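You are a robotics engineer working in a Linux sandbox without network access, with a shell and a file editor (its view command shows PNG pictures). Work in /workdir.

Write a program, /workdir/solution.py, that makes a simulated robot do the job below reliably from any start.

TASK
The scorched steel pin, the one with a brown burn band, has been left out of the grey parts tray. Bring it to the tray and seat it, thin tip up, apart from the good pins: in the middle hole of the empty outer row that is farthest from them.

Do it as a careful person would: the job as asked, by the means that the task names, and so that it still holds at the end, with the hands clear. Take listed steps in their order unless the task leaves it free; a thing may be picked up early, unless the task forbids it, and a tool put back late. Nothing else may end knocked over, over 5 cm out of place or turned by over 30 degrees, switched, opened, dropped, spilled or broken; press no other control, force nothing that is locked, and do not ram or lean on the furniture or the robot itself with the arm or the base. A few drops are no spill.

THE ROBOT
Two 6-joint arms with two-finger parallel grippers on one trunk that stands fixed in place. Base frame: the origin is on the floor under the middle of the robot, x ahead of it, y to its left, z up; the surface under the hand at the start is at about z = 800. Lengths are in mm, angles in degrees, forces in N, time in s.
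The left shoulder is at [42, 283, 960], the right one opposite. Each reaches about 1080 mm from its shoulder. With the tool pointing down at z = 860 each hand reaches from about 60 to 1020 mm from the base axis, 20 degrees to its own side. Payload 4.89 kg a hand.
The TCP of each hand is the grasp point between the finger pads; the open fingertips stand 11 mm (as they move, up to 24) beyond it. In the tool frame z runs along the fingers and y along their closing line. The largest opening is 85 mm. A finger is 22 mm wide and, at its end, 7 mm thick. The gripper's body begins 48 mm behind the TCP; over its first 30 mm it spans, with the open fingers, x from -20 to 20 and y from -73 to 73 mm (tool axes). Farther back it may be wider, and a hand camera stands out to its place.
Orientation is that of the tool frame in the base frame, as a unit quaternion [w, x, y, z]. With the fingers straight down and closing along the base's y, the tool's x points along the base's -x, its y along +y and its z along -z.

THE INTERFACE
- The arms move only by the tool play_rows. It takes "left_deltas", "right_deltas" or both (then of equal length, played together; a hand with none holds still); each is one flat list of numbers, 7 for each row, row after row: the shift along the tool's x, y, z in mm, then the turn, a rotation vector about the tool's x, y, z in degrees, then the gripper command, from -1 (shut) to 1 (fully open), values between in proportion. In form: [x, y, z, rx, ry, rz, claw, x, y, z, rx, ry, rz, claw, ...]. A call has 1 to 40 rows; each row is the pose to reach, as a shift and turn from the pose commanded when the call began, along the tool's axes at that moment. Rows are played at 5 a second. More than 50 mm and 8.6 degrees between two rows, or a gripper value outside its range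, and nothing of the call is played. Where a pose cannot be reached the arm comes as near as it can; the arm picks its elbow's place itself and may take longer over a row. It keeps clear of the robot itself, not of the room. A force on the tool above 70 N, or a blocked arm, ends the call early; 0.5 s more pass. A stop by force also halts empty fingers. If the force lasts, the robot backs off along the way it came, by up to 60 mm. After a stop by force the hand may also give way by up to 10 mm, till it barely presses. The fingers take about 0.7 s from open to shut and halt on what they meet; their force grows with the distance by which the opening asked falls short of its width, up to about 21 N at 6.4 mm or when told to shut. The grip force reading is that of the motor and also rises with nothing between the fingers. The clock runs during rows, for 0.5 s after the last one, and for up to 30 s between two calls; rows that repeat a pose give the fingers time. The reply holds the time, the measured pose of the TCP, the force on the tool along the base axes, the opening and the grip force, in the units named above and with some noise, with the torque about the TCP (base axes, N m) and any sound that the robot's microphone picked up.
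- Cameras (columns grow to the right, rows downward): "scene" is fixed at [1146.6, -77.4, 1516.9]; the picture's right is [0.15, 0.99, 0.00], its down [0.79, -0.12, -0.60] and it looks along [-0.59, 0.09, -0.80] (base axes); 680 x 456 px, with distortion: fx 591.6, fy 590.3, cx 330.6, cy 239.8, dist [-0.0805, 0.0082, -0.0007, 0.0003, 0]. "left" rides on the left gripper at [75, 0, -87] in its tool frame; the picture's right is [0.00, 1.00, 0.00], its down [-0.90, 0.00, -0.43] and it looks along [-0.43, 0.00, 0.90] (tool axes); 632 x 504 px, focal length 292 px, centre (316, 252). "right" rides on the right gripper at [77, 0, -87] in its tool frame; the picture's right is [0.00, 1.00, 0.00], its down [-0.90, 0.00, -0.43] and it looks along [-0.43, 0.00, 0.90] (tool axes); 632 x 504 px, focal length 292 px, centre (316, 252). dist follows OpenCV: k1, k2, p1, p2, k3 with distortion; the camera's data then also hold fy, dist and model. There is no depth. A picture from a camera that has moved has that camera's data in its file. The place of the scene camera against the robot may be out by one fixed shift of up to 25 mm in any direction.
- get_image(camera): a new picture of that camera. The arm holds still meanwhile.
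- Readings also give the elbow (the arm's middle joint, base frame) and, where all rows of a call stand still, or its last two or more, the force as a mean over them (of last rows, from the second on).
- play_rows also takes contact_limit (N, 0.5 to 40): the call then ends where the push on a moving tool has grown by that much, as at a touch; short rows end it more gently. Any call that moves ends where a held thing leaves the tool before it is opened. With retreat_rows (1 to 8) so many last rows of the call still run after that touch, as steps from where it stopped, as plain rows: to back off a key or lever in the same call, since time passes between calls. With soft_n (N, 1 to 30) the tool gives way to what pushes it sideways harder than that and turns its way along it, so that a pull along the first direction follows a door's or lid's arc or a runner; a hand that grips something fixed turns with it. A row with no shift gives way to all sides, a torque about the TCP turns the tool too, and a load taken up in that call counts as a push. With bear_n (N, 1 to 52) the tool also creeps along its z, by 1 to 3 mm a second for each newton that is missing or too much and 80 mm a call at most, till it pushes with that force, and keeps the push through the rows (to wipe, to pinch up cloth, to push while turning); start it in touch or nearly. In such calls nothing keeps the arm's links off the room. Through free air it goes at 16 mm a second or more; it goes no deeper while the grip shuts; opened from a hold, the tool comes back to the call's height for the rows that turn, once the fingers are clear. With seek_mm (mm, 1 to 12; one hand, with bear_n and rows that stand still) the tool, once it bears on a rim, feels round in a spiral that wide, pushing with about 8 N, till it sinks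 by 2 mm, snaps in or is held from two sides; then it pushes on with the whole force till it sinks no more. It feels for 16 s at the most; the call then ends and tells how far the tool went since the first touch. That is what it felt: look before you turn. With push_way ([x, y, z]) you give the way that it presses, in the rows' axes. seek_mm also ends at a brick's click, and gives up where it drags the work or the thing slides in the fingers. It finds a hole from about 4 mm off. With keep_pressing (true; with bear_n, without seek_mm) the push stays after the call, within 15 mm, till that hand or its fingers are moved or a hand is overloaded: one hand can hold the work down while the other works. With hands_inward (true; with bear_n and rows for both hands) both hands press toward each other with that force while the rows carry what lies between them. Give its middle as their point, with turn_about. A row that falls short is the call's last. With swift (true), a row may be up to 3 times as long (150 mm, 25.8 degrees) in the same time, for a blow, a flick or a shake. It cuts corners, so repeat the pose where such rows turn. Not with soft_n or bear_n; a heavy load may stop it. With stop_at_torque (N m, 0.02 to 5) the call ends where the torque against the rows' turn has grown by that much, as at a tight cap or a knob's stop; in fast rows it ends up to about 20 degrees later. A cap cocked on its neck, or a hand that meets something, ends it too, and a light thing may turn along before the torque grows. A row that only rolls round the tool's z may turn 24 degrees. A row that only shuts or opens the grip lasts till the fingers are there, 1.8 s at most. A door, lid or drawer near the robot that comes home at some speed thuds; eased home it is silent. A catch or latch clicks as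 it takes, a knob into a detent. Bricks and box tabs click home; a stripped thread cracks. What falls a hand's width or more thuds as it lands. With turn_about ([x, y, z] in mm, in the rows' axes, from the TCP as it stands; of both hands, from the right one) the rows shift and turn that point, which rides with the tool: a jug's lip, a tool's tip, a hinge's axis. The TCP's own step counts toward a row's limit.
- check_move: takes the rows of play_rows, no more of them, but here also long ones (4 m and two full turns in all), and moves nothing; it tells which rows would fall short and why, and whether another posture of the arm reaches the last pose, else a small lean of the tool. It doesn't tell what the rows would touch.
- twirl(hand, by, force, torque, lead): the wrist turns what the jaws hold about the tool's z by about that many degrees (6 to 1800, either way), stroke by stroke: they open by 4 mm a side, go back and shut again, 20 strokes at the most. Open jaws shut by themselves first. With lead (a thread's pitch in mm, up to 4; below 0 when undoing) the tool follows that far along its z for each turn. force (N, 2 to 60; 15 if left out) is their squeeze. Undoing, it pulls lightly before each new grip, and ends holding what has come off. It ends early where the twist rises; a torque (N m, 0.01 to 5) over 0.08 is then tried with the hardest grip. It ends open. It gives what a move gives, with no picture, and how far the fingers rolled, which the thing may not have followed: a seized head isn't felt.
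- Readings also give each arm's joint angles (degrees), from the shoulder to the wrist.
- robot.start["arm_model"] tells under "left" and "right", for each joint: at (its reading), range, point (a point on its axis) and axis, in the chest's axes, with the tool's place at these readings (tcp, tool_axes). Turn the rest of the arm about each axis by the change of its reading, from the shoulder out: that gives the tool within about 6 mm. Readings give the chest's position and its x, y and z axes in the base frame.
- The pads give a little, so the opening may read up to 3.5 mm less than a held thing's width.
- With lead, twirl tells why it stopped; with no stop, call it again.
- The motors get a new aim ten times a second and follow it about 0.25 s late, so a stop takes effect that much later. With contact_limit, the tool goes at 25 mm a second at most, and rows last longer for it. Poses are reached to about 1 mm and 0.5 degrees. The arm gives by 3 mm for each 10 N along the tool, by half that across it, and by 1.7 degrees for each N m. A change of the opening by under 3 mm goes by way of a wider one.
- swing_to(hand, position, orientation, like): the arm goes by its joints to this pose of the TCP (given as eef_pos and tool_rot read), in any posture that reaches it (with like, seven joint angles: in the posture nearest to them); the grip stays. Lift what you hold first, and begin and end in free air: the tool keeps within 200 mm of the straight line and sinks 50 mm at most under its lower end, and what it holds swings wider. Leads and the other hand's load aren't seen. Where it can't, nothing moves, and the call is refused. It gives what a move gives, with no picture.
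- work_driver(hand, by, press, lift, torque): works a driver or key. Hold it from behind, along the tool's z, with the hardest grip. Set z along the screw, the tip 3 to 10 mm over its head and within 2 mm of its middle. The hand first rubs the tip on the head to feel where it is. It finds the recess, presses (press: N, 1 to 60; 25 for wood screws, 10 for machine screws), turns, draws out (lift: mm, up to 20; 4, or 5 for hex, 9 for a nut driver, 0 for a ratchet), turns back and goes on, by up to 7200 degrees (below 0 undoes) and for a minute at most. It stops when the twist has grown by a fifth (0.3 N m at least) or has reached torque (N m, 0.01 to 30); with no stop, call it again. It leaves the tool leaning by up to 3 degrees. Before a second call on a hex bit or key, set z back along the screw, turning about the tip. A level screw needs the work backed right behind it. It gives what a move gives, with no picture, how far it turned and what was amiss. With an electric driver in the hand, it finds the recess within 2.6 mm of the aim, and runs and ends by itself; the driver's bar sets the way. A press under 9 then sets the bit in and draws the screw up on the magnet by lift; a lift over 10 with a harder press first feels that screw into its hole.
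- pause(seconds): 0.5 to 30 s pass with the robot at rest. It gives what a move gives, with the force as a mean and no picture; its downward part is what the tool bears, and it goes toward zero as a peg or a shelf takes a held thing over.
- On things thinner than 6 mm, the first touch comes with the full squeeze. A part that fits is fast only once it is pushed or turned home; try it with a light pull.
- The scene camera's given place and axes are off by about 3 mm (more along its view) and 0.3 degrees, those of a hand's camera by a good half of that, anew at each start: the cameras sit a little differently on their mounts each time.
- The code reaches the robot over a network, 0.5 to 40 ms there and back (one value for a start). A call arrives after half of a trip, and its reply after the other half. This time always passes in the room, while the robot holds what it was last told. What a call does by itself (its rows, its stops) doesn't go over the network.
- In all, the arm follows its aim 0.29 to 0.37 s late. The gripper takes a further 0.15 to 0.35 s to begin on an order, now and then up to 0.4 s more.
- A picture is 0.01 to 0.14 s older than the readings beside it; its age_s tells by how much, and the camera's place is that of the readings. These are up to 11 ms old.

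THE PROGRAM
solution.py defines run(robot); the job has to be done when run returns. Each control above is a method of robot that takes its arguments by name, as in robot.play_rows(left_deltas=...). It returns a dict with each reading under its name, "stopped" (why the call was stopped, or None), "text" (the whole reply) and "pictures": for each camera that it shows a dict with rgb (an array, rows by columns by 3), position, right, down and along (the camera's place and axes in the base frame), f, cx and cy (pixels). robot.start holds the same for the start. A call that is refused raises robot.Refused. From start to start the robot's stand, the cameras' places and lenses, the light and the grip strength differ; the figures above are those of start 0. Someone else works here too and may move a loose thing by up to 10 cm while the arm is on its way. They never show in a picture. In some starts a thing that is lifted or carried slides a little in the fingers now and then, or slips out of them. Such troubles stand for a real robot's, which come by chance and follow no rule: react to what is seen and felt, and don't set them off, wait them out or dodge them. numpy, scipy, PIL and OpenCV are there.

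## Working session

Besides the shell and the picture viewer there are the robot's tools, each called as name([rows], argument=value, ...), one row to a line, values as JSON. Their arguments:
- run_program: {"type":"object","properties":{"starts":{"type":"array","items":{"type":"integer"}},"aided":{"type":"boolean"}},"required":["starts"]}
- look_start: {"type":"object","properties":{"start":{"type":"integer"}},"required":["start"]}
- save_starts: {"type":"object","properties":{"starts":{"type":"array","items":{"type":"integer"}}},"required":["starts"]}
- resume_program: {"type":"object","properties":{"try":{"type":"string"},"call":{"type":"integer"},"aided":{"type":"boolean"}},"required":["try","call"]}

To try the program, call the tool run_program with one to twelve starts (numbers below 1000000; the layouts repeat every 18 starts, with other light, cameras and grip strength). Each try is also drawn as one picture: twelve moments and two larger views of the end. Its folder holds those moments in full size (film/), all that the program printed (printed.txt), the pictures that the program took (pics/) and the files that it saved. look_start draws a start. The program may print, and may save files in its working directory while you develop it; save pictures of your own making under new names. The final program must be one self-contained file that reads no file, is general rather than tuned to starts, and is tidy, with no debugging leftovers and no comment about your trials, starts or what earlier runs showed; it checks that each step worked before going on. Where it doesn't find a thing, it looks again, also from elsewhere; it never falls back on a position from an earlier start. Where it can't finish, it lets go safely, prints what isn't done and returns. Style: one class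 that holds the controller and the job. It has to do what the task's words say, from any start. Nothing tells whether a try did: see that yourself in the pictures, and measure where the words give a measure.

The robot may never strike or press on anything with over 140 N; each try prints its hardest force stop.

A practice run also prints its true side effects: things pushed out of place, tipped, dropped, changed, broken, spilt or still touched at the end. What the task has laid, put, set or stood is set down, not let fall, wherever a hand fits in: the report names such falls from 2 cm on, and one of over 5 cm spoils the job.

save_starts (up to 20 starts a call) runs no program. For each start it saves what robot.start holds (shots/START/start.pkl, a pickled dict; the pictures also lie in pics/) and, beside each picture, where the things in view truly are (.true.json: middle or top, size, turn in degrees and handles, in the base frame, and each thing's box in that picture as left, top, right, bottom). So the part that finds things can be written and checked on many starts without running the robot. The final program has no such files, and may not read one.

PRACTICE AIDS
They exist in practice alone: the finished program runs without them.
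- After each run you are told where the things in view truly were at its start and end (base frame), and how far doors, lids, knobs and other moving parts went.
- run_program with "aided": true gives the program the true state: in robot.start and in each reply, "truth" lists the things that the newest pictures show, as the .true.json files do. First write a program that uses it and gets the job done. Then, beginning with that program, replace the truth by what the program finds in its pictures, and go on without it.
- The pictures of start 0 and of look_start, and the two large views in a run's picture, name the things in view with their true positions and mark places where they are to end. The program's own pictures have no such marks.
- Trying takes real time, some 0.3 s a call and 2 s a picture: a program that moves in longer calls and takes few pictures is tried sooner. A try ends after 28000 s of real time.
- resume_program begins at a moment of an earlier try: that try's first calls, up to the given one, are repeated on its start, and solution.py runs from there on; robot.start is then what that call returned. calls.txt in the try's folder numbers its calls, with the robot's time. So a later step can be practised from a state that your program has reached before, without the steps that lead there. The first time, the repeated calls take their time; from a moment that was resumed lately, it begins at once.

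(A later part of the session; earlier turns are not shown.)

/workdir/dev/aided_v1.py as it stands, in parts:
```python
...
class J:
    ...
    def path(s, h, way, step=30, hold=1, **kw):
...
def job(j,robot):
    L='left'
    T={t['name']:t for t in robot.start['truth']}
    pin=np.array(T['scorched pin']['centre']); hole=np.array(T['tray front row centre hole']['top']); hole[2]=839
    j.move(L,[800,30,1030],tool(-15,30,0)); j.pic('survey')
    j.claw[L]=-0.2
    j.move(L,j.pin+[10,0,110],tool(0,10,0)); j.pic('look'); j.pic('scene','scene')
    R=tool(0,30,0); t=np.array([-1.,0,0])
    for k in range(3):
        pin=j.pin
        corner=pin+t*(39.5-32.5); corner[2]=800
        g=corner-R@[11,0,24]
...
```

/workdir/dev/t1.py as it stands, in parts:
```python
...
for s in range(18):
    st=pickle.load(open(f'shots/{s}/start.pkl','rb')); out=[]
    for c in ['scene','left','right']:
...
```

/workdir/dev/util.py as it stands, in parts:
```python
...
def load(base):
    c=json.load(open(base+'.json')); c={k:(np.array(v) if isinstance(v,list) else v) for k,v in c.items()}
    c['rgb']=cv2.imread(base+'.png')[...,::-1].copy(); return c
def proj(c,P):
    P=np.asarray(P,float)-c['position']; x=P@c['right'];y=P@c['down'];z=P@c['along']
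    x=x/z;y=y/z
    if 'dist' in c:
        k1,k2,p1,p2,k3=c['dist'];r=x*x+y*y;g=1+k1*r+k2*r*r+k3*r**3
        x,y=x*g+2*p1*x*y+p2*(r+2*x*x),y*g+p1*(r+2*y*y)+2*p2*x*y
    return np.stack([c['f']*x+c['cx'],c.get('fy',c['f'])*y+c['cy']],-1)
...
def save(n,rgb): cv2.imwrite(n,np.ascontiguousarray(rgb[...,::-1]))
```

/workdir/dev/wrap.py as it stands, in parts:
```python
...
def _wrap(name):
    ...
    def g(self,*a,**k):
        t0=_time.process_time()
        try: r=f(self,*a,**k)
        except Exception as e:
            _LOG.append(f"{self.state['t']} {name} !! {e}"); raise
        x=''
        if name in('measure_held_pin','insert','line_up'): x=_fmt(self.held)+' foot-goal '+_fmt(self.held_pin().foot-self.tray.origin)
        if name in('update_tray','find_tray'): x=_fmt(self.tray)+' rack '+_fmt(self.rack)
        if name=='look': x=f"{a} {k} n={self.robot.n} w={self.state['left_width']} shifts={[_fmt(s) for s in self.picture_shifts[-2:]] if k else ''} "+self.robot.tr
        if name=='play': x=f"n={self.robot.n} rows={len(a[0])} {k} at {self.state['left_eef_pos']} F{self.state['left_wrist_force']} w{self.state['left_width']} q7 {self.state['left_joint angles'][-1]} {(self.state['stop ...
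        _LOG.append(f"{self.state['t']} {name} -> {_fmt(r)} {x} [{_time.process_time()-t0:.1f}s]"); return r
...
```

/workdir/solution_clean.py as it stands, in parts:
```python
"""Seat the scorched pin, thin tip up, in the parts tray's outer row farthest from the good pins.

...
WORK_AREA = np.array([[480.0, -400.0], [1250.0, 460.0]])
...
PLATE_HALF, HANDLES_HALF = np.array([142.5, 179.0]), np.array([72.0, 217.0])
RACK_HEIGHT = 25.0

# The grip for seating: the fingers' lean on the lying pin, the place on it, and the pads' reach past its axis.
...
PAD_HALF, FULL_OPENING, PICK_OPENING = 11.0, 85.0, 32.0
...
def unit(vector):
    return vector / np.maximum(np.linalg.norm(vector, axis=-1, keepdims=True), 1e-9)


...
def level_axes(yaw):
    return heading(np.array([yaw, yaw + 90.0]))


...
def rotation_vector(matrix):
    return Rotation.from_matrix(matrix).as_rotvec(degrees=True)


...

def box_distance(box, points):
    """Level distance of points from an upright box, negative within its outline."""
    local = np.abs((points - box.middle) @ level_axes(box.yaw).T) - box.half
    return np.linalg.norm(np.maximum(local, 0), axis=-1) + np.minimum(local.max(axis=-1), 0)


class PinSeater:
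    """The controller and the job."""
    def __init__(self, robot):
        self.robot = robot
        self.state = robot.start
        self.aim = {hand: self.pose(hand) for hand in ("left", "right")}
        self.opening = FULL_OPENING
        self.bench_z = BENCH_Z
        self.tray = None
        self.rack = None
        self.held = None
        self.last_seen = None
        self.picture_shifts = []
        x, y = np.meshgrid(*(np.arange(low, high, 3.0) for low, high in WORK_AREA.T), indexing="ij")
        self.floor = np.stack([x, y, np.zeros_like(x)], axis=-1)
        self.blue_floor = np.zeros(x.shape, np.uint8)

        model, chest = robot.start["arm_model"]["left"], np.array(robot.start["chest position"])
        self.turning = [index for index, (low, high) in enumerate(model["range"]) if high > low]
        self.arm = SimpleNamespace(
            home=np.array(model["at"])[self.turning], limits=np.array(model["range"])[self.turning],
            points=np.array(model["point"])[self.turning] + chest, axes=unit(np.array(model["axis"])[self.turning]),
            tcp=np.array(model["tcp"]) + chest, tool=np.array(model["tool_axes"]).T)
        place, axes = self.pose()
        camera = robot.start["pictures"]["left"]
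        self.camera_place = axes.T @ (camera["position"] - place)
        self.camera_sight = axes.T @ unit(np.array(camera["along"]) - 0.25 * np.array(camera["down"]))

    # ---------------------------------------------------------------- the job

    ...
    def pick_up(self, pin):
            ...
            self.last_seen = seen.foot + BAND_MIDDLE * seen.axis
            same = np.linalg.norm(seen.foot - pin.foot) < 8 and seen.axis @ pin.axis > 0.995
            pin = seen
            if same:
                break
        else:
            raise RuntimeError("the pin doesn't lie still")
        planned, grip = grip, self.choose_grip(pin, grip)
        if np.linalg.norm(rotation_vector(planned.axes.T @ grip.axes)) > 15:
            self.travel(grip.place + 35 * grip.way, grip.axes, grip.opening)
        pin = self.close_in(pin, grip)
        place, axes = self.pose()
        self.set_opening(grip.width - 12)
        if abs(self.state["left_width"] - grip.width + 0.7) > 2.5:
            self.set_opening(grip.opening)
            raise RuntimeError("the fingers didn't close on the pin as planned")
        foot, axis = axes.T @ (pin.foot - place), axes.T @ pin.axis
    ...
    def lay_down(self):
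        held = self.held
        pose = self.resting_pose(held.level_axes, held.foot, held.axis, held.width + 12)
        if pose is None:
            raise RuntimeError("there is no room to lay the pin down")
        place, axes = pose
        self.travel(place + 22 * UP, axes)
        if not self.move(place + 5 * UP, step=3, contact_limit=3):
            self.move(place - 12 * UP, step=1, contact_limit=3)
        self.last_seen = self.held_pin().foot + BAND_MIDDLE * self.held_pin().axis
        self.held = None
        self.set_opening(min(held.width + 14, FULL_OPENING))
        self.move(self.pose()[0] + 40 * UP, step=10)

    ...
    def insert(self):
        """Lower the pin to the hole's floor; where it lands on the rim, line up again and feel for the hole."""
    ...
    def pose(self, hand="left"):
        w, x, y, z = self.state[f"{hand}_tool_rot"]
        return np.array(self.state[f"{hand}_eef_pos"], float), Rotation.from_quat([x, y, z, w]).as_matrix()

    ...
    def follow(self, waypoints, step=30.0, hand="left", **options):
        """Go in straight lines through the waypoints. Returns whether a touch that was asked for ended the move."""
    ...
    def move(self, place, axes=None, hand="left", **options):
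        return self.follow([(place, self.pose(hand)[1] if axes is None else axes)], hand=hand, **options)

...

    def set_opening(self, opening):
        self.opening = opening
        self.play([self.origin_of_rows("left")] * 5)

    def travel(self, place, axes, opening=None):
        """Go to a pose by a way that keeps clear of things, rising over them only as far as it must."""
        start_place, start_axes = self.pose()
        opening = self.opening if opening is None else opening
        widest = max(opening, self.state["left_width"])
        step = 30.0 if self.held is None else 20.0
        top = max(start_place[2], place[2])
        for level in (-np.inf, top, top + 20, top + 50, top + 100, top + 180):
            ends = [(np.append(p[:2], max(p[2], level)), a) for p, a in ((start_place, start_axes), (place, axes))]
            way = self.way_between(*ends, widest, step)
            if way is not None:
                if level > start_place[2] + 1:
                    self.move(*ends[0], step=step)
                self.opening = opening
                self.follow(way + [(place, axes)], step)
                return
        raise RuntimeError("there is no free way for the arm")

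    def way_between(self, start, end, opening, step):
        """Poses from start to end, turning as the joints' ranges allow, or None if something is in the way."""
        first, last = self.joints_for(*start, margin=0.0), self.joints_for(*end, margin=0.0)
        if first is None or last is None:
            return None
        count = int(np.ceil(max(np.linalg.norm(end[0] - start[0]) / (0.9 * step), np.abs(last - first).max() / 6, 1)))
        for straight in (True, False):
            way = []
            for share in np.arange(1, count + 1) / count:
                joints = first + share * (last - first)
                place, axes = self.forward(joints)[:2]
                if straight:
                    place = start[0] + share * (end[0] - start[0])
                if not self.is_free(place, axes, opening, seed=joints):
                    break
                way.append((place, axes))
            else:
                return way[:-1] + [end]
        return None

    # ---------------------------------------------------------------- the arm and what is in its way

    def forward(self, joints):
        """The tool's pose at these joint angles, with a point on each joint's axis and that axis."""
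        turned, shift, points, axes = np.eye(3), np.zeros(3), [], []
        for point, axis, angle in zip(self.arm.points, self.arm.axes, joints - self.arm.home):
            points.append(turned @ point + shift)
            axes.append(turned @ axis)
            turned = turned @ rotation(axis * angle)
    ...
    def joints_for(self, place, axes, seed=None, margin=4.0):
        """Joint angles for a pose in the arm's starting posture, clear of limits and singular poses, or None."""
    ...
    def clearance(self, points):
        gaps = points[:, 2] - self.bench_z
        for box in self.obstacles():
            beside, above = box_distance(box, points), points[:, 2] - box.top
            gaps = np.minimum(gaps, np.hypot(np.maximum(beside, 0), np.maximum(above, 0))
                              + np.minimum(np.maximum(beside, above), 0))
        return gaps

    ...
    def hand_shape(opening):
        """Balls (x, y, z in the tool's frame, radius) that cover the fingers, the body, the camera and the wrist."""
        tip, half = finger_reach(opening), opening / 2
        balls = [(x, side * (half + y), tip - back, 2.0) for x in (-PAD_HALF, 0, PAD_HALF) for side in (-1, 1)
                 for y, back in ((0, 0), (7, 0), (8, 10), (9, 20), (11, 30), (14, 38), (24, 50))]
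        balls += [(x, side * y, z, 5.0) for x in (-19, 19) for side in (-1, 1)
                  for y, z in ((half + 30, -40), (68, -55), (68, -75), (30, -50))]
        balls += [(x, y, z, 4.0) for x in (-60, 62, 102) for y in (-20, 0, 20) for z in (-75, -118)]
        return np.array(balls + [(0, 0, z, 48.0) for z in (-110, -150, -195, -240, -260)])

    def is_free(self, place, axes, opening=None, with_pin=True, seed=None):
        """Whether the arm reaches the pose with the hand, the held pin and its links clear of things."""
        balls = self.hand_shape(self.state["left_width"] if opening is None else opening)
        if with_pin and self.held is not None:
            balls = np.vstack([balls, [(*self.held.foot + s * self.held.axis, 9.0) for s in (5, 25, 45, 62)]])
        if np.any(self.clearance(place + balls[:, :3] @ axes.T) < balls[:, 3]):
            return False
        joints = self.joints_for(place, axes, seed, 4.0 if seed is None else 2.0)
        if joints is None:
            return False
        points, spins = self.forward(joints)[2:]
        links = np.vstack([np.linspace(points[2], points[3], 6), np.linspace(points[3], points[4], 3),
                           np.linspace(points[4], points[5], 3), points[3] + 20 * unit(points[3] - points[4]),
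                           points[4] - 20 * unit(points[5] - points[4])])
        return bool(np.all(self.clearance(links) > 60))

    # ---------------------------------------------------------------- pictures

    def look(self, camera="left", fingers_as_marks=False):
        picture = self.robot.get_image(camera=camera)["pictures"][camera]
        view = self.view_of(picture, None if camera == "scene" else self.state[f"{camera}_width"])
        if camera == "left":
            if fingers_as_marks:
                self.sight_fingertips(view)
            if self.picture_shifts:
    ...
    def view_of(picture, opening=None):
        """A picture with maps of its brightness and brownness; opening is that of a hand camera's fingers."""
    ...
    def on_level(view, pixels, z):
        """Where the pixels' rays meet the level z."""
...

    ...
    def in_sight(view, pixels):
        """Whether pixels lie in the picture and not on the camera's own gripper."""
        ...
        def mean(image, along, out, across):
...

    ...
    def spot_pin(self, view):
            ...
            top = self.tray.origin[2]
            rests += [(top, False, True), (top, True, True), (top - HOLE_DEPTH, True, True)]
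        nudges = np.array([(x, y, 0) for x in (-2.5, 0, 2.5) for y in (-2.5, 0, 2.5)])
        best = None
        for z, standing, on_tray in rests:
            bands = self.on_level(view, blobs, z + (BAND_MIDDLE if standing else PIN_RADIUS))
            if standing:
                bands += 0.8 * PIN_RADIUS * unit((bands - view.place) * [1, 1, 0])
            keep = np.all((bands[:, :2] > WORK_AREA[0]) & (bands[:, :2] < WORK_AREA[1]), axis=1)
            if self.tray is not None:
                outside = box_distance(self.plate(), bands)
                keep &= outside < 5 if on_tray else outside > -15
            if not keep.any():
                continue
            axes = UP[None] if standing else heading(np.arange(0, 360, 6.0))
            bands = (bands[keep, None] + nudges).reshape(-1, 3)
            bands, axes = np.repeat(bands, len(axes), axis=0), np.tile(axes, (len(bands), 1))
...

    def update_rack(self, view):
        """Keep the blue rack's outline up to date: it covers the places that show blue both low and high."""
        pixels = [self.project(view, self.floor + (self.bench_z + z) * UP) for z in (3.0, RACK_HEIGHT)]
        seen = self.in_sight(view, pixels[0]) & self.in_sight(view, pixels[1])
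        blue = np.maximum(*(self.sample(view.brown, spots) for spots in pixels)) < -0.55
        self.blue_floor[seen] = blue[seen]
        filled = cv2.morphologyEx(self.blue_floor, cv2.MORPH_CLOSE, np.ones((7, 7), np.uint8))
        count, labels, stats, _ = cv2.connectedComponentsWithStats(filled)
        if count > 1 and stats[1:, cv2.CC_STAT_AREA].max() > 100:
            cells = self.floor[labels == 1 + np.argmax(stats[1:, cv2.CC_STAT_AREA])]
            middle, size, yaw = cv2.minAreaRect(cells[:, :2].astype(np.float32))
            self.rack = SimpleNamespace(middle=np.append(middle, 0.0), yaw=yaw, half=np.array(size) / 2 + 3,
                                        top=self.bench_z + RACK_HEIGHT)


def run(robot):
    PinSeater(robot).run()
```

View /workdir/dev/a.png

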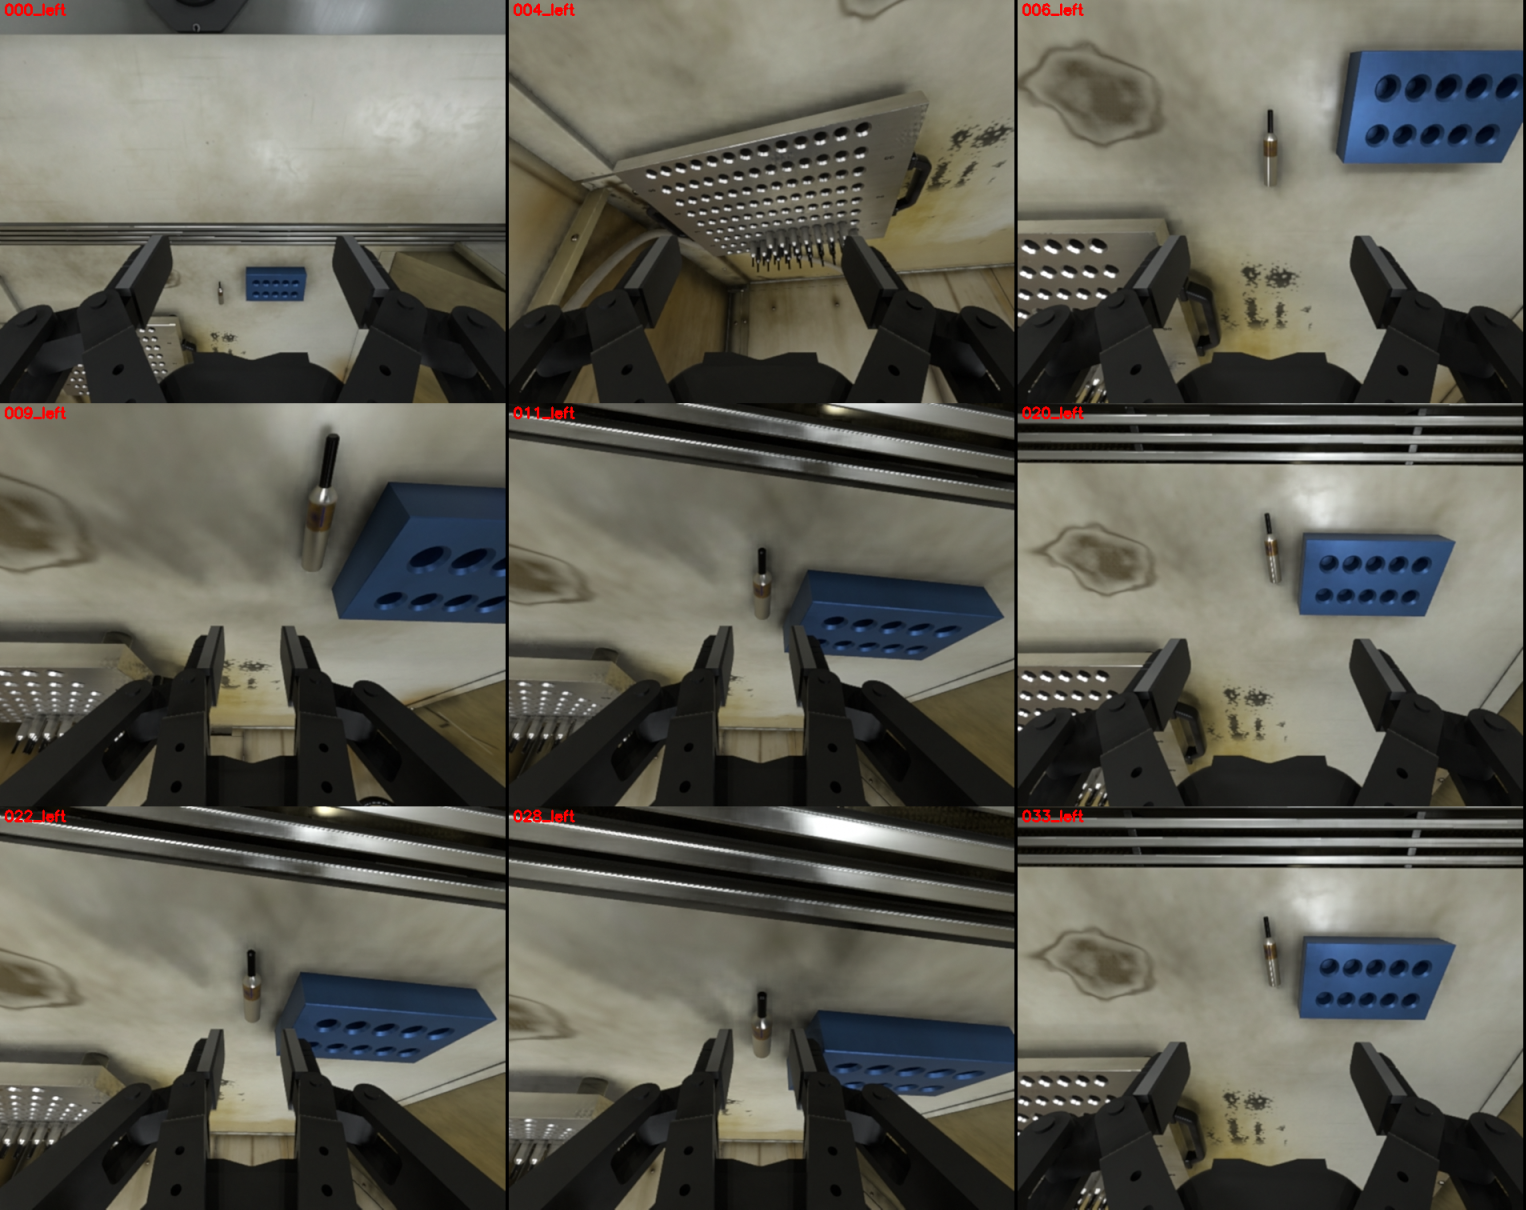

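```bash
cd /workdir && cat dev/util.py dev/mont.py; cat runs/008_start106/pics/022_left.json; python3 - <<'E'
import json,glob
for f in sorted(glob.glob('shots/0/pics/*true.json')+glob.glob('shots/0/*true.json')):
    d=json.load(open(f)); 
    for t in (d if isinstance(d,list) else d.get('things',d)):
        if 'rack' in str(t): print(t)
E
```

```text
import cv2, numpy as np, json
def load(base):
    c=json.load(open(base+'.json')); c={k:(np.array(v) if isinstance(v,list) else v) for k,v in c.items()}
    c['rgb']=cv2.imread(base+'.png')[...,::-1].copy(); return c
def proj(c,P):
    P=np.asarray(P,float)-c['position']; x=P@c['right'];y=P@c['down'];z=P@c['along']
    x=x/z;y=y/z
    if 'dist' in c:
        k1,k2,p1,p2,k3=c['dist'];r=x*x+y*y;g=1+k1*r+k2*r*r+k3*r**3
        x,y=x*g+2*p1*x*y+p2*(r+2*x*x),y*g+p1*(r+2*y*y)+2*p2*x*y
    return np.stack([c['f']*x+c['cx'],c.get('fy',c['f'])*y+c['cy']],-1)
def ortho(c,x0,x1,y0,y1,z,res):
    X,Y=np.meshgrid(np.arange(x0,x1,res),np.arange(y0,y1,res),indexing='ij')
    uv=proj(c,np.stack([X,Y,np.full_like(X,z)],-1)).astype(np.float32)
    return cv2.remap(c['rgb'],uv[...,0],uv[...,1],cv2.INTER_CUBIC)
def save(n,rgb): cv2.imwrite(n,np.ascontiguousarray(rgb[...,::-1]))
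import cv2, numpy as np, sys
def mont(files,out,cols=3,scale=1.0,w=680,h=504):
    ims=[]
    for f in files:
        im=cv2.imread(f); c=np.zeros((h,w,3),np.uint8); c[:min(h,im.shape[0]),:min(w,im.shape[1])]=im[:h,:w]
        cv2.putText(c,f.split('/')[-1][:-4],(5,18),0,.6,(0,0,255),2); ims.append(c)
    while len(ims)%cols: ims.append(np.zeros((h,w,3),np.uint8))
    m=np.vstack([np.hstack(ims[i:i+cols]) for i in range(0,len(ims),cols)])
    cv2.imwrite(out,cv2.resize(m,None,fx=scale,fy=scale,interpolation=cv2.INTER_AREA))
if __name__=='__main__': mont(sys.argv[3:],'dev/a.png',int(sys.argv[1]),float(sys.argv[2]),w=636)
{"position": [675.7, 165.6, 899.6], "right": [-0.1313, 0.9913, 0.0059], "down": [0.5633, 0.0698, 0.8232], "along": [0.8157, 0.1114, -0.5676], "f": 292.0, "cx": 316.0, "cy": 252.0, "age_s": 0.042}{'name': 'pin rack', 'centre': [765.0, 270.0, 812.0], 'size': [125.0, 75.0, 25.0], 'yaw': -90.0, 'tilt': 0, 'foot_top_z': [800.0, 825.0], 'box': [311, 265, 401, 317]}
{'name': 'pin rack', 'centre': [765.0, 270.0, 812.0], 'size': [125.0, 75.0, 25.0], 'yaw': -90.0, 'tilt': 0, 'foot_top_z': [800.0, 825.0], 'box': [614, 273, 632, 317]}
{'name': 'pin rack', 'centre': [765.0, 270.0, 812.0], 'size': [125.0, 75.0, 25.0], 'yaw': -90.0, 'tilt': 0, 'foot_top_z': [800.0, 825.0], 'box': [487, 260, 597, 326]}
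```

save_starts(starts=[200,201,202,203,204,205,206,207,208,209,210,211,212,213,214,215,216,217,218,111])

```text
shots/200: start.pkl, pics/000_scene.true.json, pics/000_right.true.json, pics/000_left.true.json
shots/201: start.pkl, pics/000_scene.true.json, pics/000_right.true.json, pics/000_left.true.json
shots/202: start.pkl, pics/000_scene.true.json, pics/000_right.true.json, pics/000_left.true.json
shots/203: start.pkl, pics/000_scene.true.json, pics/000_right.true.json, pics/000_left.true.json
shots/204: start.pkl, pics/000_scene.true.json, pics/000_right.true.json, pics/000_left.true.json
shots/205: start.pkl, pics/000_scene.true.json, pics/000_right.true.json, pics/000_left.true.json
shots/206: start.pkl, pics/000_scene.true.json, pics/000_right.true.json, pics/000_left.true.json
shots/207: start.pkl, pics/000_scene.true.json, pics/000_right.true.json, pics/000_left.true.json
shots/208: start.pkl, pics/000_scene.true.json, pics/000_right.true.json, pics/000_left.true.json
shots/209: start.pkl, pics/000_scene.true.json, pics/000_right.true.json, pics/000_left.true.json
shots/210: start.pkl, pics/000_scene.true.json, pics/000_right.true.json, pics/000_left.true.json
shots/211: start.pkl, pics/000_scene.true.json, pics/000_right.true.json, pics/000_left.true.json
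shots/212: start.pkl, pics/000_scene.true.json, pics/000_right.true.json, pics/000_left.true.json
shots/213: start.pkl, pics/000_scene.true.json, pics/000_right.true.json, pics/000_left.true.json
shots/214: start.pkl, pics/000_scene.true.json, pics/000_right.true.json, pics/000_left.true.json
shots/215: start.pkl, pics/000_scene.true.json, pics/000_right.true.json, pics/000_left.true.json
shots/216: start.pkl, pics/000_scene.true.json, pics/000_right.true.json, pics/000_left.true.json
shots/217: start.pkl, pics/000_scene.true.json, pics/000_right.true.json, pics/000_left.true.json
shots/218: start.pkl, pics/000_scene.true.json, pics/000_right.true.json, pics/000_left.true.json
shots/111: start.pkl, pics/000_scene.true.json, pics/000_right.true.json, pics/000_left.true.json
```

```bash
cd /workdir && python3 - <<'E'
import pickle,glob,numpy as np,json,sys
sys.path.insert(0,'dev')
for s in sorted(int(p.split('/')[1]) for p in glob.glob('shots/*')):
    d=pickle.load(open(f'shots/{s}/start.pkl','rb'))
    t=json.load(open(f'shots/{s}/pics/000_scene.true.json'))
    g=[x['centre'] for x in t if 'front row' in x['name'] or 'scorched' in x['name']]
    print(s,np.round(d['left_eef_pos']),np.round(d['right_eef_pos']),g[:1], d['chest position'])
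from util import *
c=load('runs/008_start106/pics/022_left')
# rectify near face of finger: plane x_tool=+11
cam=np.array([75,0,-87.]);R=np.array([[0,1,0],[-0.9,0,-0.43],[-0.43,0,0.9]]);R/=np.linalg.norm(R,axis=1,keepdims=True)
cc=dict(position=cam,right=R[0],down=R[1],along=R[2],f=292,cx=316.4,cy=250.2)
Y,Z=np.meshgrid(np.arange(-70,70,.125),np.arange(35,-50,-.125))
uv=proj(cc,np.stack([np.full_like(Y,11),Y,Z],-1)).astype(np.float32)
im=cv2.remap(c['rgb'],uv[...,0],uv[...,1],cv2.INTER_CUBIC)
im=(255*(im/255.)**0.5).astype(np.uint8)
for y in range(-70,70,10): cv2.line(im,((y+70)*8,0),((y+70)*8,680),(255,0,0),1); cv2.putText(im,str(y),((y+70)*8,12),0,.4,(255,255,0))
for z in range(30,-50,-10): cv2.line(im,(0,(35-z)*8),(1120,(35-z)*8),(255,0,0),1); cv2.putText(im,str(z),(0,(35-z)*8),0,.4,(255,255,0))
save('dev/b.png',im)
E
```

```text
Traceback (most recent call last):
  File "<stdin>", line 6, in <module>
TypeError: string indices must be integers, not 'str'
```

View /workdir/dev/b.png

```text
The path /workdir/dev/b.png does not exist. Please provide a valid path.
```

```bash
cd /workdir && cat > /tmp/a.py <<'E'
import pickle,glob,numpy as np,json,sys
sys.path.insert(0,'dev')
for s in sorted(int(p.split('/')[1]) for p in glob.glob('shots/*')):
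    d=pickle.load(open(f'shots/{s}/start.pkl','rb'))
    t=json.load(open(f'shots/{s}/pics/000_scene.true.json'))['things']
    g=[x['centre'] for x in t if 'scorched' in x['name']]
    print(s,np.round(d['left_eef_pos']),np.round(d['right_eef_pos']),g[:1])
from util import *
c=load('runs/008_start106/pics/022_left')
# rectify near face of finger: plane x_tool=+11
cam=np.array([75,0,-87.]);R=np.array([[0,1,0],[-0.9,0,-0.43],[-0.43,0,0.9]]);R/=np.linalg.norm(R,axis=1,keepdims=True)
cc=dict(position=cam,right=R[0],down=R[1],along=R[2],f=292,cx=316.4,cy=250.2)
Y,Z=np.meshgrid(np.arange(-70,70,.125),np.arange(35,-50,-.125))
uv=proj(cc,np.stack([np.full_like(Y,11),Y,Z],-1)).astype(np.float32)
im=cv2.remap(c['rgb'],uv[...,0],uv[...,1],cv2.INTER_CUBIC)
im=(255*(im/255.)**0.5).astype(np.uint8)
for y in range(-70,70,10): cv2.line(im,((y+70)*8,0),((y+70)*8,680),(255,0,0),1); cv2.putText(im,str(y),((y+70)*8,12),0,.4,(255,255,0))
for z in range(30,-50,-10): cv2.line(im,(0,(35-z)*8),(1120,(35-z)*8),(255,0,0),1); cv2.putText(im,str(z),(0,(35-z)*8),0,.4,(255,255,0))
save('dev/b.png',im)
E
python3 /tmp/a.py
```

```text
0 [ 603.  215. 1087.] [ 630. -211. 1052.] [[798.0, 150.0, 806.0]]
1 [ 599.  274. 1126.] [ 577. -254. 1128.] [[848.0, 100.0, 806.0]]
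2 [ 638.  263. 1096.] [ 583. -197. 1099.] [[848.0, 150.0, 806.0]]
3 [ 526.  194. 1115.] [ 598. -268. 1114.] [[798.0, 150.0, 806.0]]
4 [ 529.  184. 1085.] [ 604. -301. 1130.] [[848.0, 100.0, 806.0]]
5 [ 517.  217. 1114.] [ 565. -256. 1134.] [[848.0, 150.0, 806.0]]
6 [ 612.  260. 1094.] [ 526. -192. 1132.] [[797.0, 150.0, 806.0]]
7 [ 529.  185. 1132.] [ 607. -223. 1054.] [[848.0, 100.0, 806.0]]
8 [ 525.  196. 1096.] [ 514. -222. 1091.] [[848.0, 150.0, 806.0]]
9 [ 529.  185. 1126.] [ 537. -161. 1116.] [[798.0, 150.0, 806.0]]
10 [ 656.  251. 1050.] [ 569. -222. 1119.] [[848.0, 100.0, 806.0]]
11 [ 552.  222. 1129.] [ 578. -298. 1113.] [[848.0, 150.0, 806.0]]
12 [ 529.  185. 1088.] [ 516. -218. 1100.] [[798.0, 150.0, 806.0]]
13 [ 542.  143. 1141.] [ 490. -271. 1114.] [[848.0, 100.0, 806.0]]
14 [ 694.  310. 1040.] [ 659. -262. 1044.] [[848.0, 150.0, 806.0]]
15 [ 595.  224. 1093.] [ 512. -229. 1134.] [[848.0, 150.0, 806.0]]
16 [ 620.  230. 1097.] [ 628. -278. 1042.] [[848.0, 150.0, 806.0]]
17 [ 644.  291. 1093.] [ 568. -299. 1047.] [[848.0, 150.0, 806.0]]
111 [ 676.  375. 1077.] [ 519. -210. 1142.] [[798.0, 150.0, 806.0]]
200 [ 689.  276. 1054.] [ 585. -286. 1098.] [[848.0, 150.0, 806.0]]
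201 [ 511.  230. 1043.] [ 528. -188. 1054.] [[798.0, 150.0, 806.0]]
202 [ 508.  236. 1119.] [ 498. -257. 1107.] [[848.0, 100.0, 806.0]]
203 [ 531.  180. 1130.] [ 535. -168. 1130.] [[847.0, 150.0, 806.0]]
204 [ 613.  202. 1039.] [ 525. -197. 1101.] [[798.0, 150.0, 806.0]]
205 [ 540.  149. 1095.] [ 519. -211. 1118.] [[848.0, 100.0, 806.0]]
206 [ 533.  173. 1127.] [ 619. -194. 1068.] [[848.0, 150.0, 806.0]]
207 [ 550.  249. 1073.] [ 538. -259. 1111.] [[798.0, 150.0, 806.0]]
208 [ 680.  326. 1071.] [ 637. -325. 1059.] [[848.0, 100.0, 806.0]]
209 [ 570.  194. 1110.] [ 651. -279. 1049.] [[848.0, 150.0, 806.0]]
210 [ 529.  185. 1135.] [ 504. -245. 1126.] [[798.0, 150.0, 806.0]]
211 [ 604.  282. 1087.] [ 517. -216. 1106.] [[848.0, 100.0, 806.0]]
212 [ 650.  342. 1087.] [ 614. -270. 1086.] [[848.0, 150.0, 806.0]]
213 [ 670.  372. 1088.] [ 534. -169. 1129.] [[847.0, 150.0, 806.0]]
214 [ 615.  210. 1075.] [ 536. -166. 1073.] [[847.0, 150.0, 806.0]]
215 [ 628.  229. 1081.] [ 577. -225. 1120.] [[848.0, 150.0, 806.0]]
216 [ 636.  241. 1106.] [ 567. -184. 1075.] [[798.0, 150.0, 806.0]]
217 [ 565.  222. 1054.] [ 570. -287. 1120.] [[848.0, 100.0, 806.0]]
218 [ 622.  218. 1072.] [ 646. -297. 1054.] [[848.0, 150.0, 806.0]]
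```

View /workdir/dev/b.png

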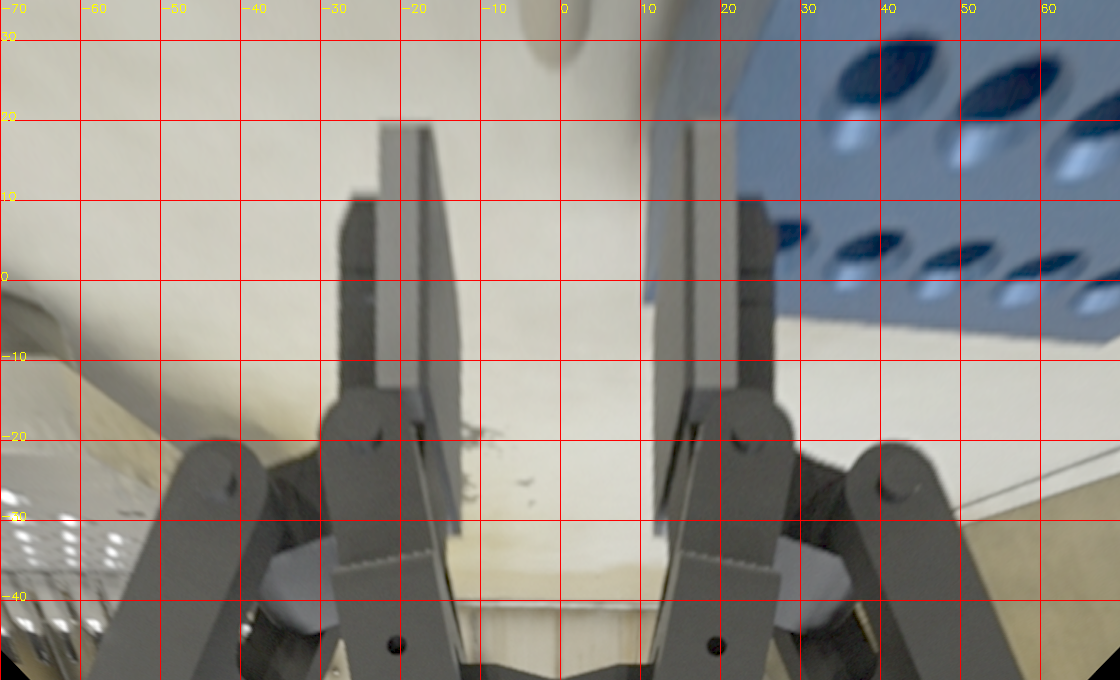

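```bash
cd /workdir && python3 - <<'E'
s=open('solution_clean.py').read()
def rep(a,b,n=1):
    global s
    assert s.count(a)==n,(a,s.count(a)); s=s.replace(a,b)
rep("RACK_HEIGHT = 25.0\n","\n# The blue rack beside the pin.\nRACK_HALF, RACK_HEIGHT = np.array([62.5, 37.5]), 25.0\n")
rep('''        x, y = np.meshgrid(*(np.arange(low, high, 3.0) for low, high in WORK_AREA.T), indexing="ij")
        self.floor = np.stack([x, y, np.zeros_like(x)], axis=-1)
        self.blue_floor = np.zeros(x.shape, np.uint8)
''','')
rep('''        self.camera_sight = axes.T @ unit(np.array(camera["along"]) - 0.25 * np.array(camera["down"]))
''','''        self.camera_sight = axes.T @ unit(np.array(camera["along"]) - 0.25 * np.array(camera["down"]))
        self.update_rack(self.view_of(camera, FULL_OPENING))
''')
i=s.index("    def update_rack(self, view):"); j=s.index("\n\ndef run(robot):")
s=s[:i]+'''    def update_rack(self, view):
        """Where most of the blue rack shows, fit its box so that the rays through its outline graze it."""
        blue = cv2.morphologyEx((view.brown < -0.55).astype(np.uint8), cv2.MORPH_OPEN, np.ones((3, 3), np.uint8))
        for outline in cv2.findContours(blue, cv2.RETR_EXTERNAL, cv2.CHAIN_APPROX_NONE)[0]:
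            pixels = outline[::3, 0].astype(float)
            pixels = pixels[self.in_sight(view, pixels)]
            if len(pixels) < 30:
                continue
            rays = np.stack([self.on_level(view, pixels, self.bench_z + z) for z in np.linspace(0, RACK_HEIGHT, 12)])
            middle = rays.mean(axis=(0, 1))
            if not in_work_area(middle):
                continue

            def box(pose, margin=0.0):
                return SimpleNamespace(middle=np.append(pose[:2], 0.0), yaw=pose[2], half=RACK_HALF + margin,
                                       top=self.bench_z + RACK_HEIGHT)

            fits = [least_squares(lambda pose, rays=rays: box_distance(box(pose), rays).min(axis=0),
                                  [*middle[:2], yaw], loss="soft_l1") for yaw in (0.0, 45.0, 90.0, 135.0)]
            best = min(fits, key=lambda fit: fit.cost)
            spans = [np.ptp(points @ level_axes(best.x[2]).T, axis=0) for points in (rays[0], rays[-1])]
            if np.median(np.abs(best.fun)) < 2.0 and np.all(np.min(spans, axis=0) > 1.6 * RACK_HALF):
                self.rack = box(best.x, 2.5)
'''+s[j:]
rep('''def box_distance(box, points):''','''def in_work_area(points):
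    return np.all((points[..., :2] > WORK_AREA[0]) & (points[..., :2] < WORK_AREA[1]), axis=-1)


def box_distance(box, points):''')
rep("keep = np.all((bands[:, :2] > WORK_AREA[0]) & (bands[:, :2] < WORK_AREA[1]), axis=1)","keep = in_work_area(bands)")
rep("for y, back in ((0, 0), (7, 0), (8, 10), (9, 20), (11, 30), (14, 38), (24, 50))]","for y, back in ((0, 0), (7, 0), (12, 6), (13, 14), (13, 26), (15, 38), (27, 50))]")
rep('''    def set_opening(self, opening):
        self.opening = opening
''','''    def set_opening(self, opening):
        self.opening = float(np.clip(opening, 0.0, FULL_OPENING))
''')
rep("self.set_opening(min(held.width + 14, FULL_OPENING))","self.set_opening(held.width + 14)")
rep('''        if np.linalg.norm(rotation_vector(planned.axes.T @ grip.axes)) > 15:''','''        if grip.rank != planned.rank:''')
# slack-based planning
i=s.index("    def is_free(self"); j=s.index("    # ---------------------------------------------------------------- pictures")
s=s[:i]+'''    def room(self, place, axes, opening=None, with_pin=True, seed=None):
        """The least room that the hand, the held pin and the arm's links have to spare at a pose."""
        joints = self.joints_for(place, axes, seed, 4.0 if seed is None else 2.0)
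        if joints is None:
            return -np.inf
        balls = self.hand_shape(self.state["left_width"] if opening is None else opening)
        if with_pin and self.held is not None:
            balls = np.vstack([balls, [(*self.held.foot + s * self.held.axis, 9.0) for s in (5, 25, 45, 62)]])
        points = self.forward(joints)[2]
        links = np.vstack([np.linspace(points[2], points[3], 6), np.linspace(points[3], points[4], 3),
                           np.linspace(points[4], points[5], 3), points[3] + 20 * unit(points[3] - points[4]),
                           points[4] - 20 * unit(points[5] - points[4])])
        return min((self.clearance(place + balls[:, :3] @ axes.T) - balls[:, 3]).min(), self.clearance(links).min() - 60)

    def is_free(self, place, axes, opening=None, with_pin=True):
        return self.room(place, axes, opening, with_pin) >= 0

'''+s[j:]
i=s.index("    def travel(self"); j=s.index("    # ---------------------------------------------------------------- the arm and what")
s=s[:i]+'''    def travel(self, place, axes, opening=None):
        if not self.try_travel(place, axes, opening):
            raise RuntimeError("there is no free way for the arm")

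    def try_travel(self, place, axes, opening=None):
        """Go to a pose by a way that keeps clear of things, rising over them only as far as it must, if there is one."""
        start_place, start_axes = self.pose()
        opening = self.opening if opening is None else opening
        widest = max(opening, self.state["left_width"])
        step = 30.0 if self.held is None else 20.0
        top = max(start_place[2], place[2])
        for level in (-np.inf, top, top + 20, top + 50, top + 100, top + 180):
            ends = [(np.append(p[:2], max(p[2], level)), a) for p, a in ((start_place, start_axes), (place, axes))]
            way = self.way_between(*ends, widest, step, level == top + 180)
            if way is not None:
                if level > start_place[2] + 1:
                    self.move(*ends[0], step=step)
                self.opening = opening
                self.follow(way + [(place, axes)], step)
                return True
        return False

    def way_between(self, start, end, opening, step):
        """Poses from start to end, turning as the joints' ranges allow, or None if something is in the way."""
        first, last = self.joints_for(*start, margin=0.0), self.joints_for(*end, margin=0.0)
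        if first is None or last is None:
            return None
        count = int(np.ceil(max(np.linalg.norm(end[0] - start[0]) / (0.9 * step), np.abs(last - first).max() / 6, 1)))
        for straight in (True, False):
            way = []
            for share in np.arange(1, count + 1) / count:
                joints = first + share * (last - first)
                place, axes = self.forward(joints)[:2]
                if straight:
                    place = start[0] + share * (end[0] - start[0])
                if self.room(place, axes, opening, seed=joints) < 0:
                    break
                way.append((place, axes))
            else:
                return way[:-1] + [end]
        return None

'''+s[j:]
s=s.replace(", level == top + 180)",")")
open('solution_clean.py','w').write(s)
E
cat > dev/t_rack.py <<'E'
import sys,re,glob,pickle,time,numpy as np
sys.path[:0]=['dev','.']
from util import load
import solution_clean as S
from types import SimpleNamespace as NS
d=pickle.load(open('shots/0/start.pkl','rb'))
for run in sorted(glob.glob('runs/008_*')):
    P=S.PinSeater(NS(start=d))
    ws=[85]+[float(m) for m in re.findall(r"look -> view \(\) .*? w=([\d.]+)",open(run+'/log.txt').read())]
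    out=[]
    t0=time.time()
    for f,w in zip(sorted(glob.glob(run+'/pics/*_left.png')),ws):
        P.rack=None; P.update_rack(P.view_of(load(f[:-4]),w))
        out.append('-' if P.rack is None else f"({P.rack.middle[0]:.0f},{P.rack.middle[1]:.0f},{P.rack.yaw%180:.0f})")
    print(run[-3:],' '.join(out),f'{time.time()-t0:.1f}')
for s in (111,213,212,208,14):
    d=pickle.load(open(f'shots/{s}/start.pkl','rb')); P=S.PinSeater(NS(start=d)); print(s,P.room(*P.pose()))
E
python3 dev/t_rack.py
```

```text
101 - - (815,280,92) - - - - - - - - 1.9
102 - - (763,277,91) - - - - - - 1.8
103 - - - - - - - - - 2.1
104 - - - - (816,264,90) - - - - - - - 1.6
105 - - (813,277,92) - - - - - - - 3.5
106 - - (814,277,91) - - (820,275,89) - - (820,275,89) - - - - - - - 4.3
107 - - (815,275,91) - - - - - - 1.4
108 - - - - - - - - - - 3.3
109 - - (815,227,91) - - - - - - - 1.7
110 - - (812,278,91) - - - - - - - - - 1.7
111 (774,265,91) 0.3
112 - - - - - (815,224,91) - - - - - - - 2.7
111 -48.55168764278028
213 -43.28647945161106
212 -26.41171344834111
208 -46.16443382099442
14 -32.75790078891191
```

```bash
cd /workdir && cat > /tmp/a.py <<'E'
import sys,glob,numpy as np,cv2
sys.path[:0]=['dev','.']
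from util import *
import solution_clean as S
ims=[]
for f in ['runs/008_start106/pics/006_left','runs/008_start106/pics/011_left','runs/008_start106/pics/000_left']+[sorted(glob.glob(f'runs/008_start{k}/pics/*_left.png'))[2][:-4] for k in (103,108,101)]:
    c=load(f); v=S.PinSeater.view_of(c,85)
    im=c['rgb'].copy()
    for th,col in ((-.55,(255,0,0)),(-.3,(0,255,0)),(-.15,(255,255,0))):
        cs=cv2.findContours((v.brown<th).astype(np.uint8),cv2.RETR_LIST,cv2.CHAIN_APPROX_NONE)[0]
        cv2.drawContours(im,cs,-1,col,1)
    ims.append(im[:380,232:]); print(np.median(v.brown), np.percentile(v.brown,[1,5]))
save('dev/b.png',np.vstack([np.hstack(ims[:3]),np.hstack(ims[3:])]))
E
python3 /tmp/a.py
```

```text
0.1087538 [-0.85011583 -0.720237  ]
0.117545016 [-0.6633939  -0.54418305]
0.056677833 [-0.09724446 -0.03081787]
0.21489745 [-0.75371416 -0.6208568 ]
0.20791802 [-0.79666488 -0.61523102]
0.11832532 [-0.79945567 -0.70586472]
```

View /workdir/dev/b.png

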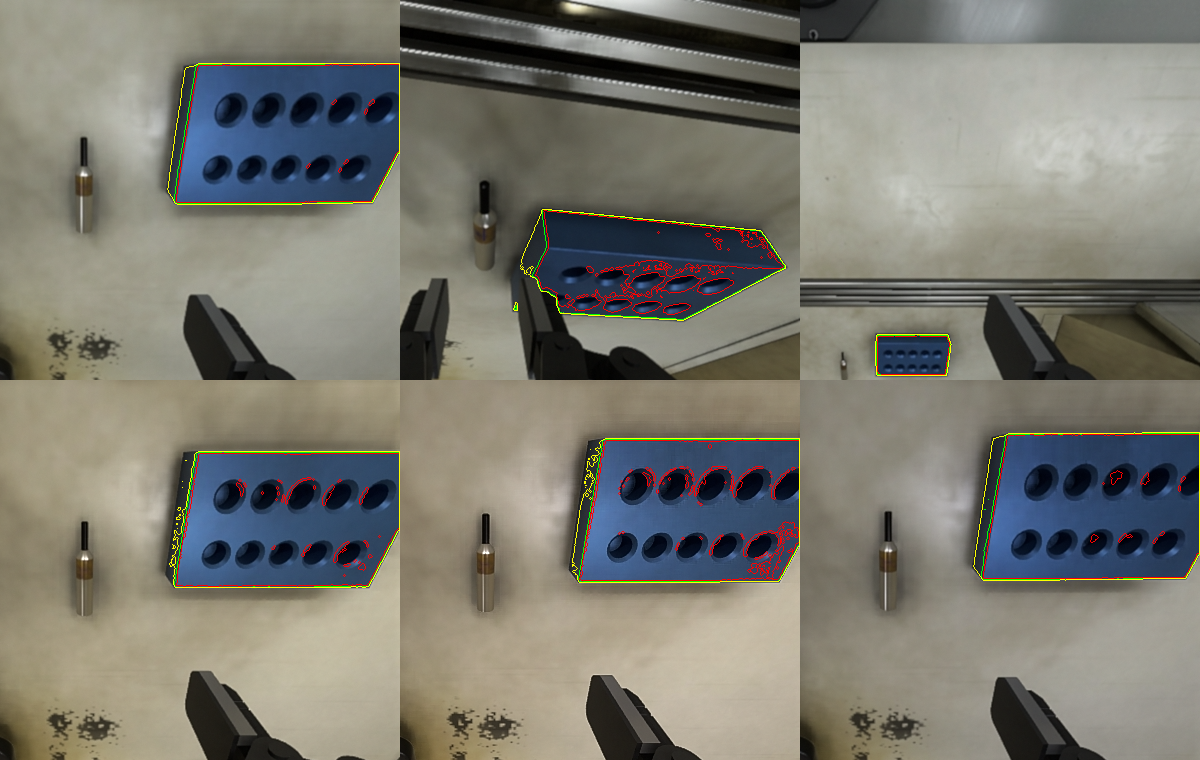

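```bash
cd /workdir && python3 - <<'E'
s=open('solution_clean.py').read()
a='''        blue = cv2.morphologyEx((view.brown < -0.55).astype(np.uint8), cv2.MORPH_OPEN, np.ones((3, 3), np.uint8))
'''
b='''        bluish = (view.brown < 0.4 * np.median(view.brown) - 0.15).astype(np.uint8)
        blue = cv2.morphologyEx(bluish, cv2.MORPH_OPEN, np.ones((3, 3), np.uint8))
'''
assert a in s
s=s.replace(a,b)
a='''            if len(pixels) < 30:
                continue
'''
b='''            inside = cv2.drawContours(np.zeros_like(blue), [outline], 0, 1, cv2.FILLED) > 0
            if len(pixels) < 30 or np.median(view.brown[inside]) > -0.4:
                continue
'''
s=s.replace(a,b)
open('solution_clean.py','w').write(s)
E
python3 dev/t_rack.py | head -12; sed -i 's/RACK_HALF, RACK_HEIGHT = np.array(\[62.5, 37.5\]), 25.0/RACK_HALF, RACK_HEIGHT = np.array([61.5, 36.0]), 25.0/' solution_clean.py;  python3 dev/t_rack.py | head -12
```

```text
101 (815,273,91) - (816,273,91) (813,272,92) - - - - - - - 1.0
102 (762,270,91) - (763,270,90) (762,270,91) - - - - - 0.7
103 - - (814,221,91) (810,219,94) - - - - - 0.7
104 (811,268,90) - (815,268,90) (811,268,91) (816,265,90) - - - - - - - 1.1
105 (813,269,89) - (814,270,90) (811,269,91) - - - - - - 0.9
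106 - - (815,270,90) (812,269,92) (814,269,91) (815,271,89) (814,268,91) (814,263,89) (815,273,89) (814,268,90) (814,262,89) - - - - - 1.9
107 - - (815,268,90) (811,267,93) - - - - - 0.9
108 (761,269,89) - (764,271,90) (761,270,92) - - - - - - 0.7
109 (817,220,91) - (815,220,90) (814,220,91) - - - - - - 0.8
110 - - (813,269,91) (810,268,93) (813,269,90) (813,267,91) - (809,268,93) - - - - 1.4
111 (766,268,91) 0.1
112 (816,219,90) - (815,218,90) (813,218,91) - (815,218,90) (813,218,91) - - - - - - 1.4
101 (815,273,90) - (816,272,90) (814,271,90) - - - - - - - 0.8
102 (762,270,90) - (763,269,90) (762,269,90) - - - - - 0.8
103 (810,219,90) - (814,220,90) (810,218,91) - - - - - 0.8
104 (810,268,90) - (815,267,90) (812,267,91) (815,266,90) - - - - - - - 1.3
105 (813,268,90) - (814,269,90) (812,268,90) - - - - - - 1.2
106 (811,269,90) - (815,269,90) (813,268,90) (812,268,91) (815,271,89) (812,269,91) (813,264,89) (815,272,89) (813,269,90) (812,263,89) - - - - - 2.5
107 (810,268,89) - (815,267,90) (812,266,91) - - - - - 0.7
108 (761,269,89) - (764,270,89) (762,269,90) - - - - - - 0.7
109 (816,220,90) - (815,219,90) (814,219,90) - - - - - - 0.8
110 (810,269,90) - (813,268,90) (810,267,91) (813,268,90) (812,268,90) - (807,267,93) - - - - 1.2
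111 (765,269,90) 0.1
112 (815,218,90) - (815,218,90) (814,217,90) - (815,218,90) (814,217,90) - - - - - - 1.3
```

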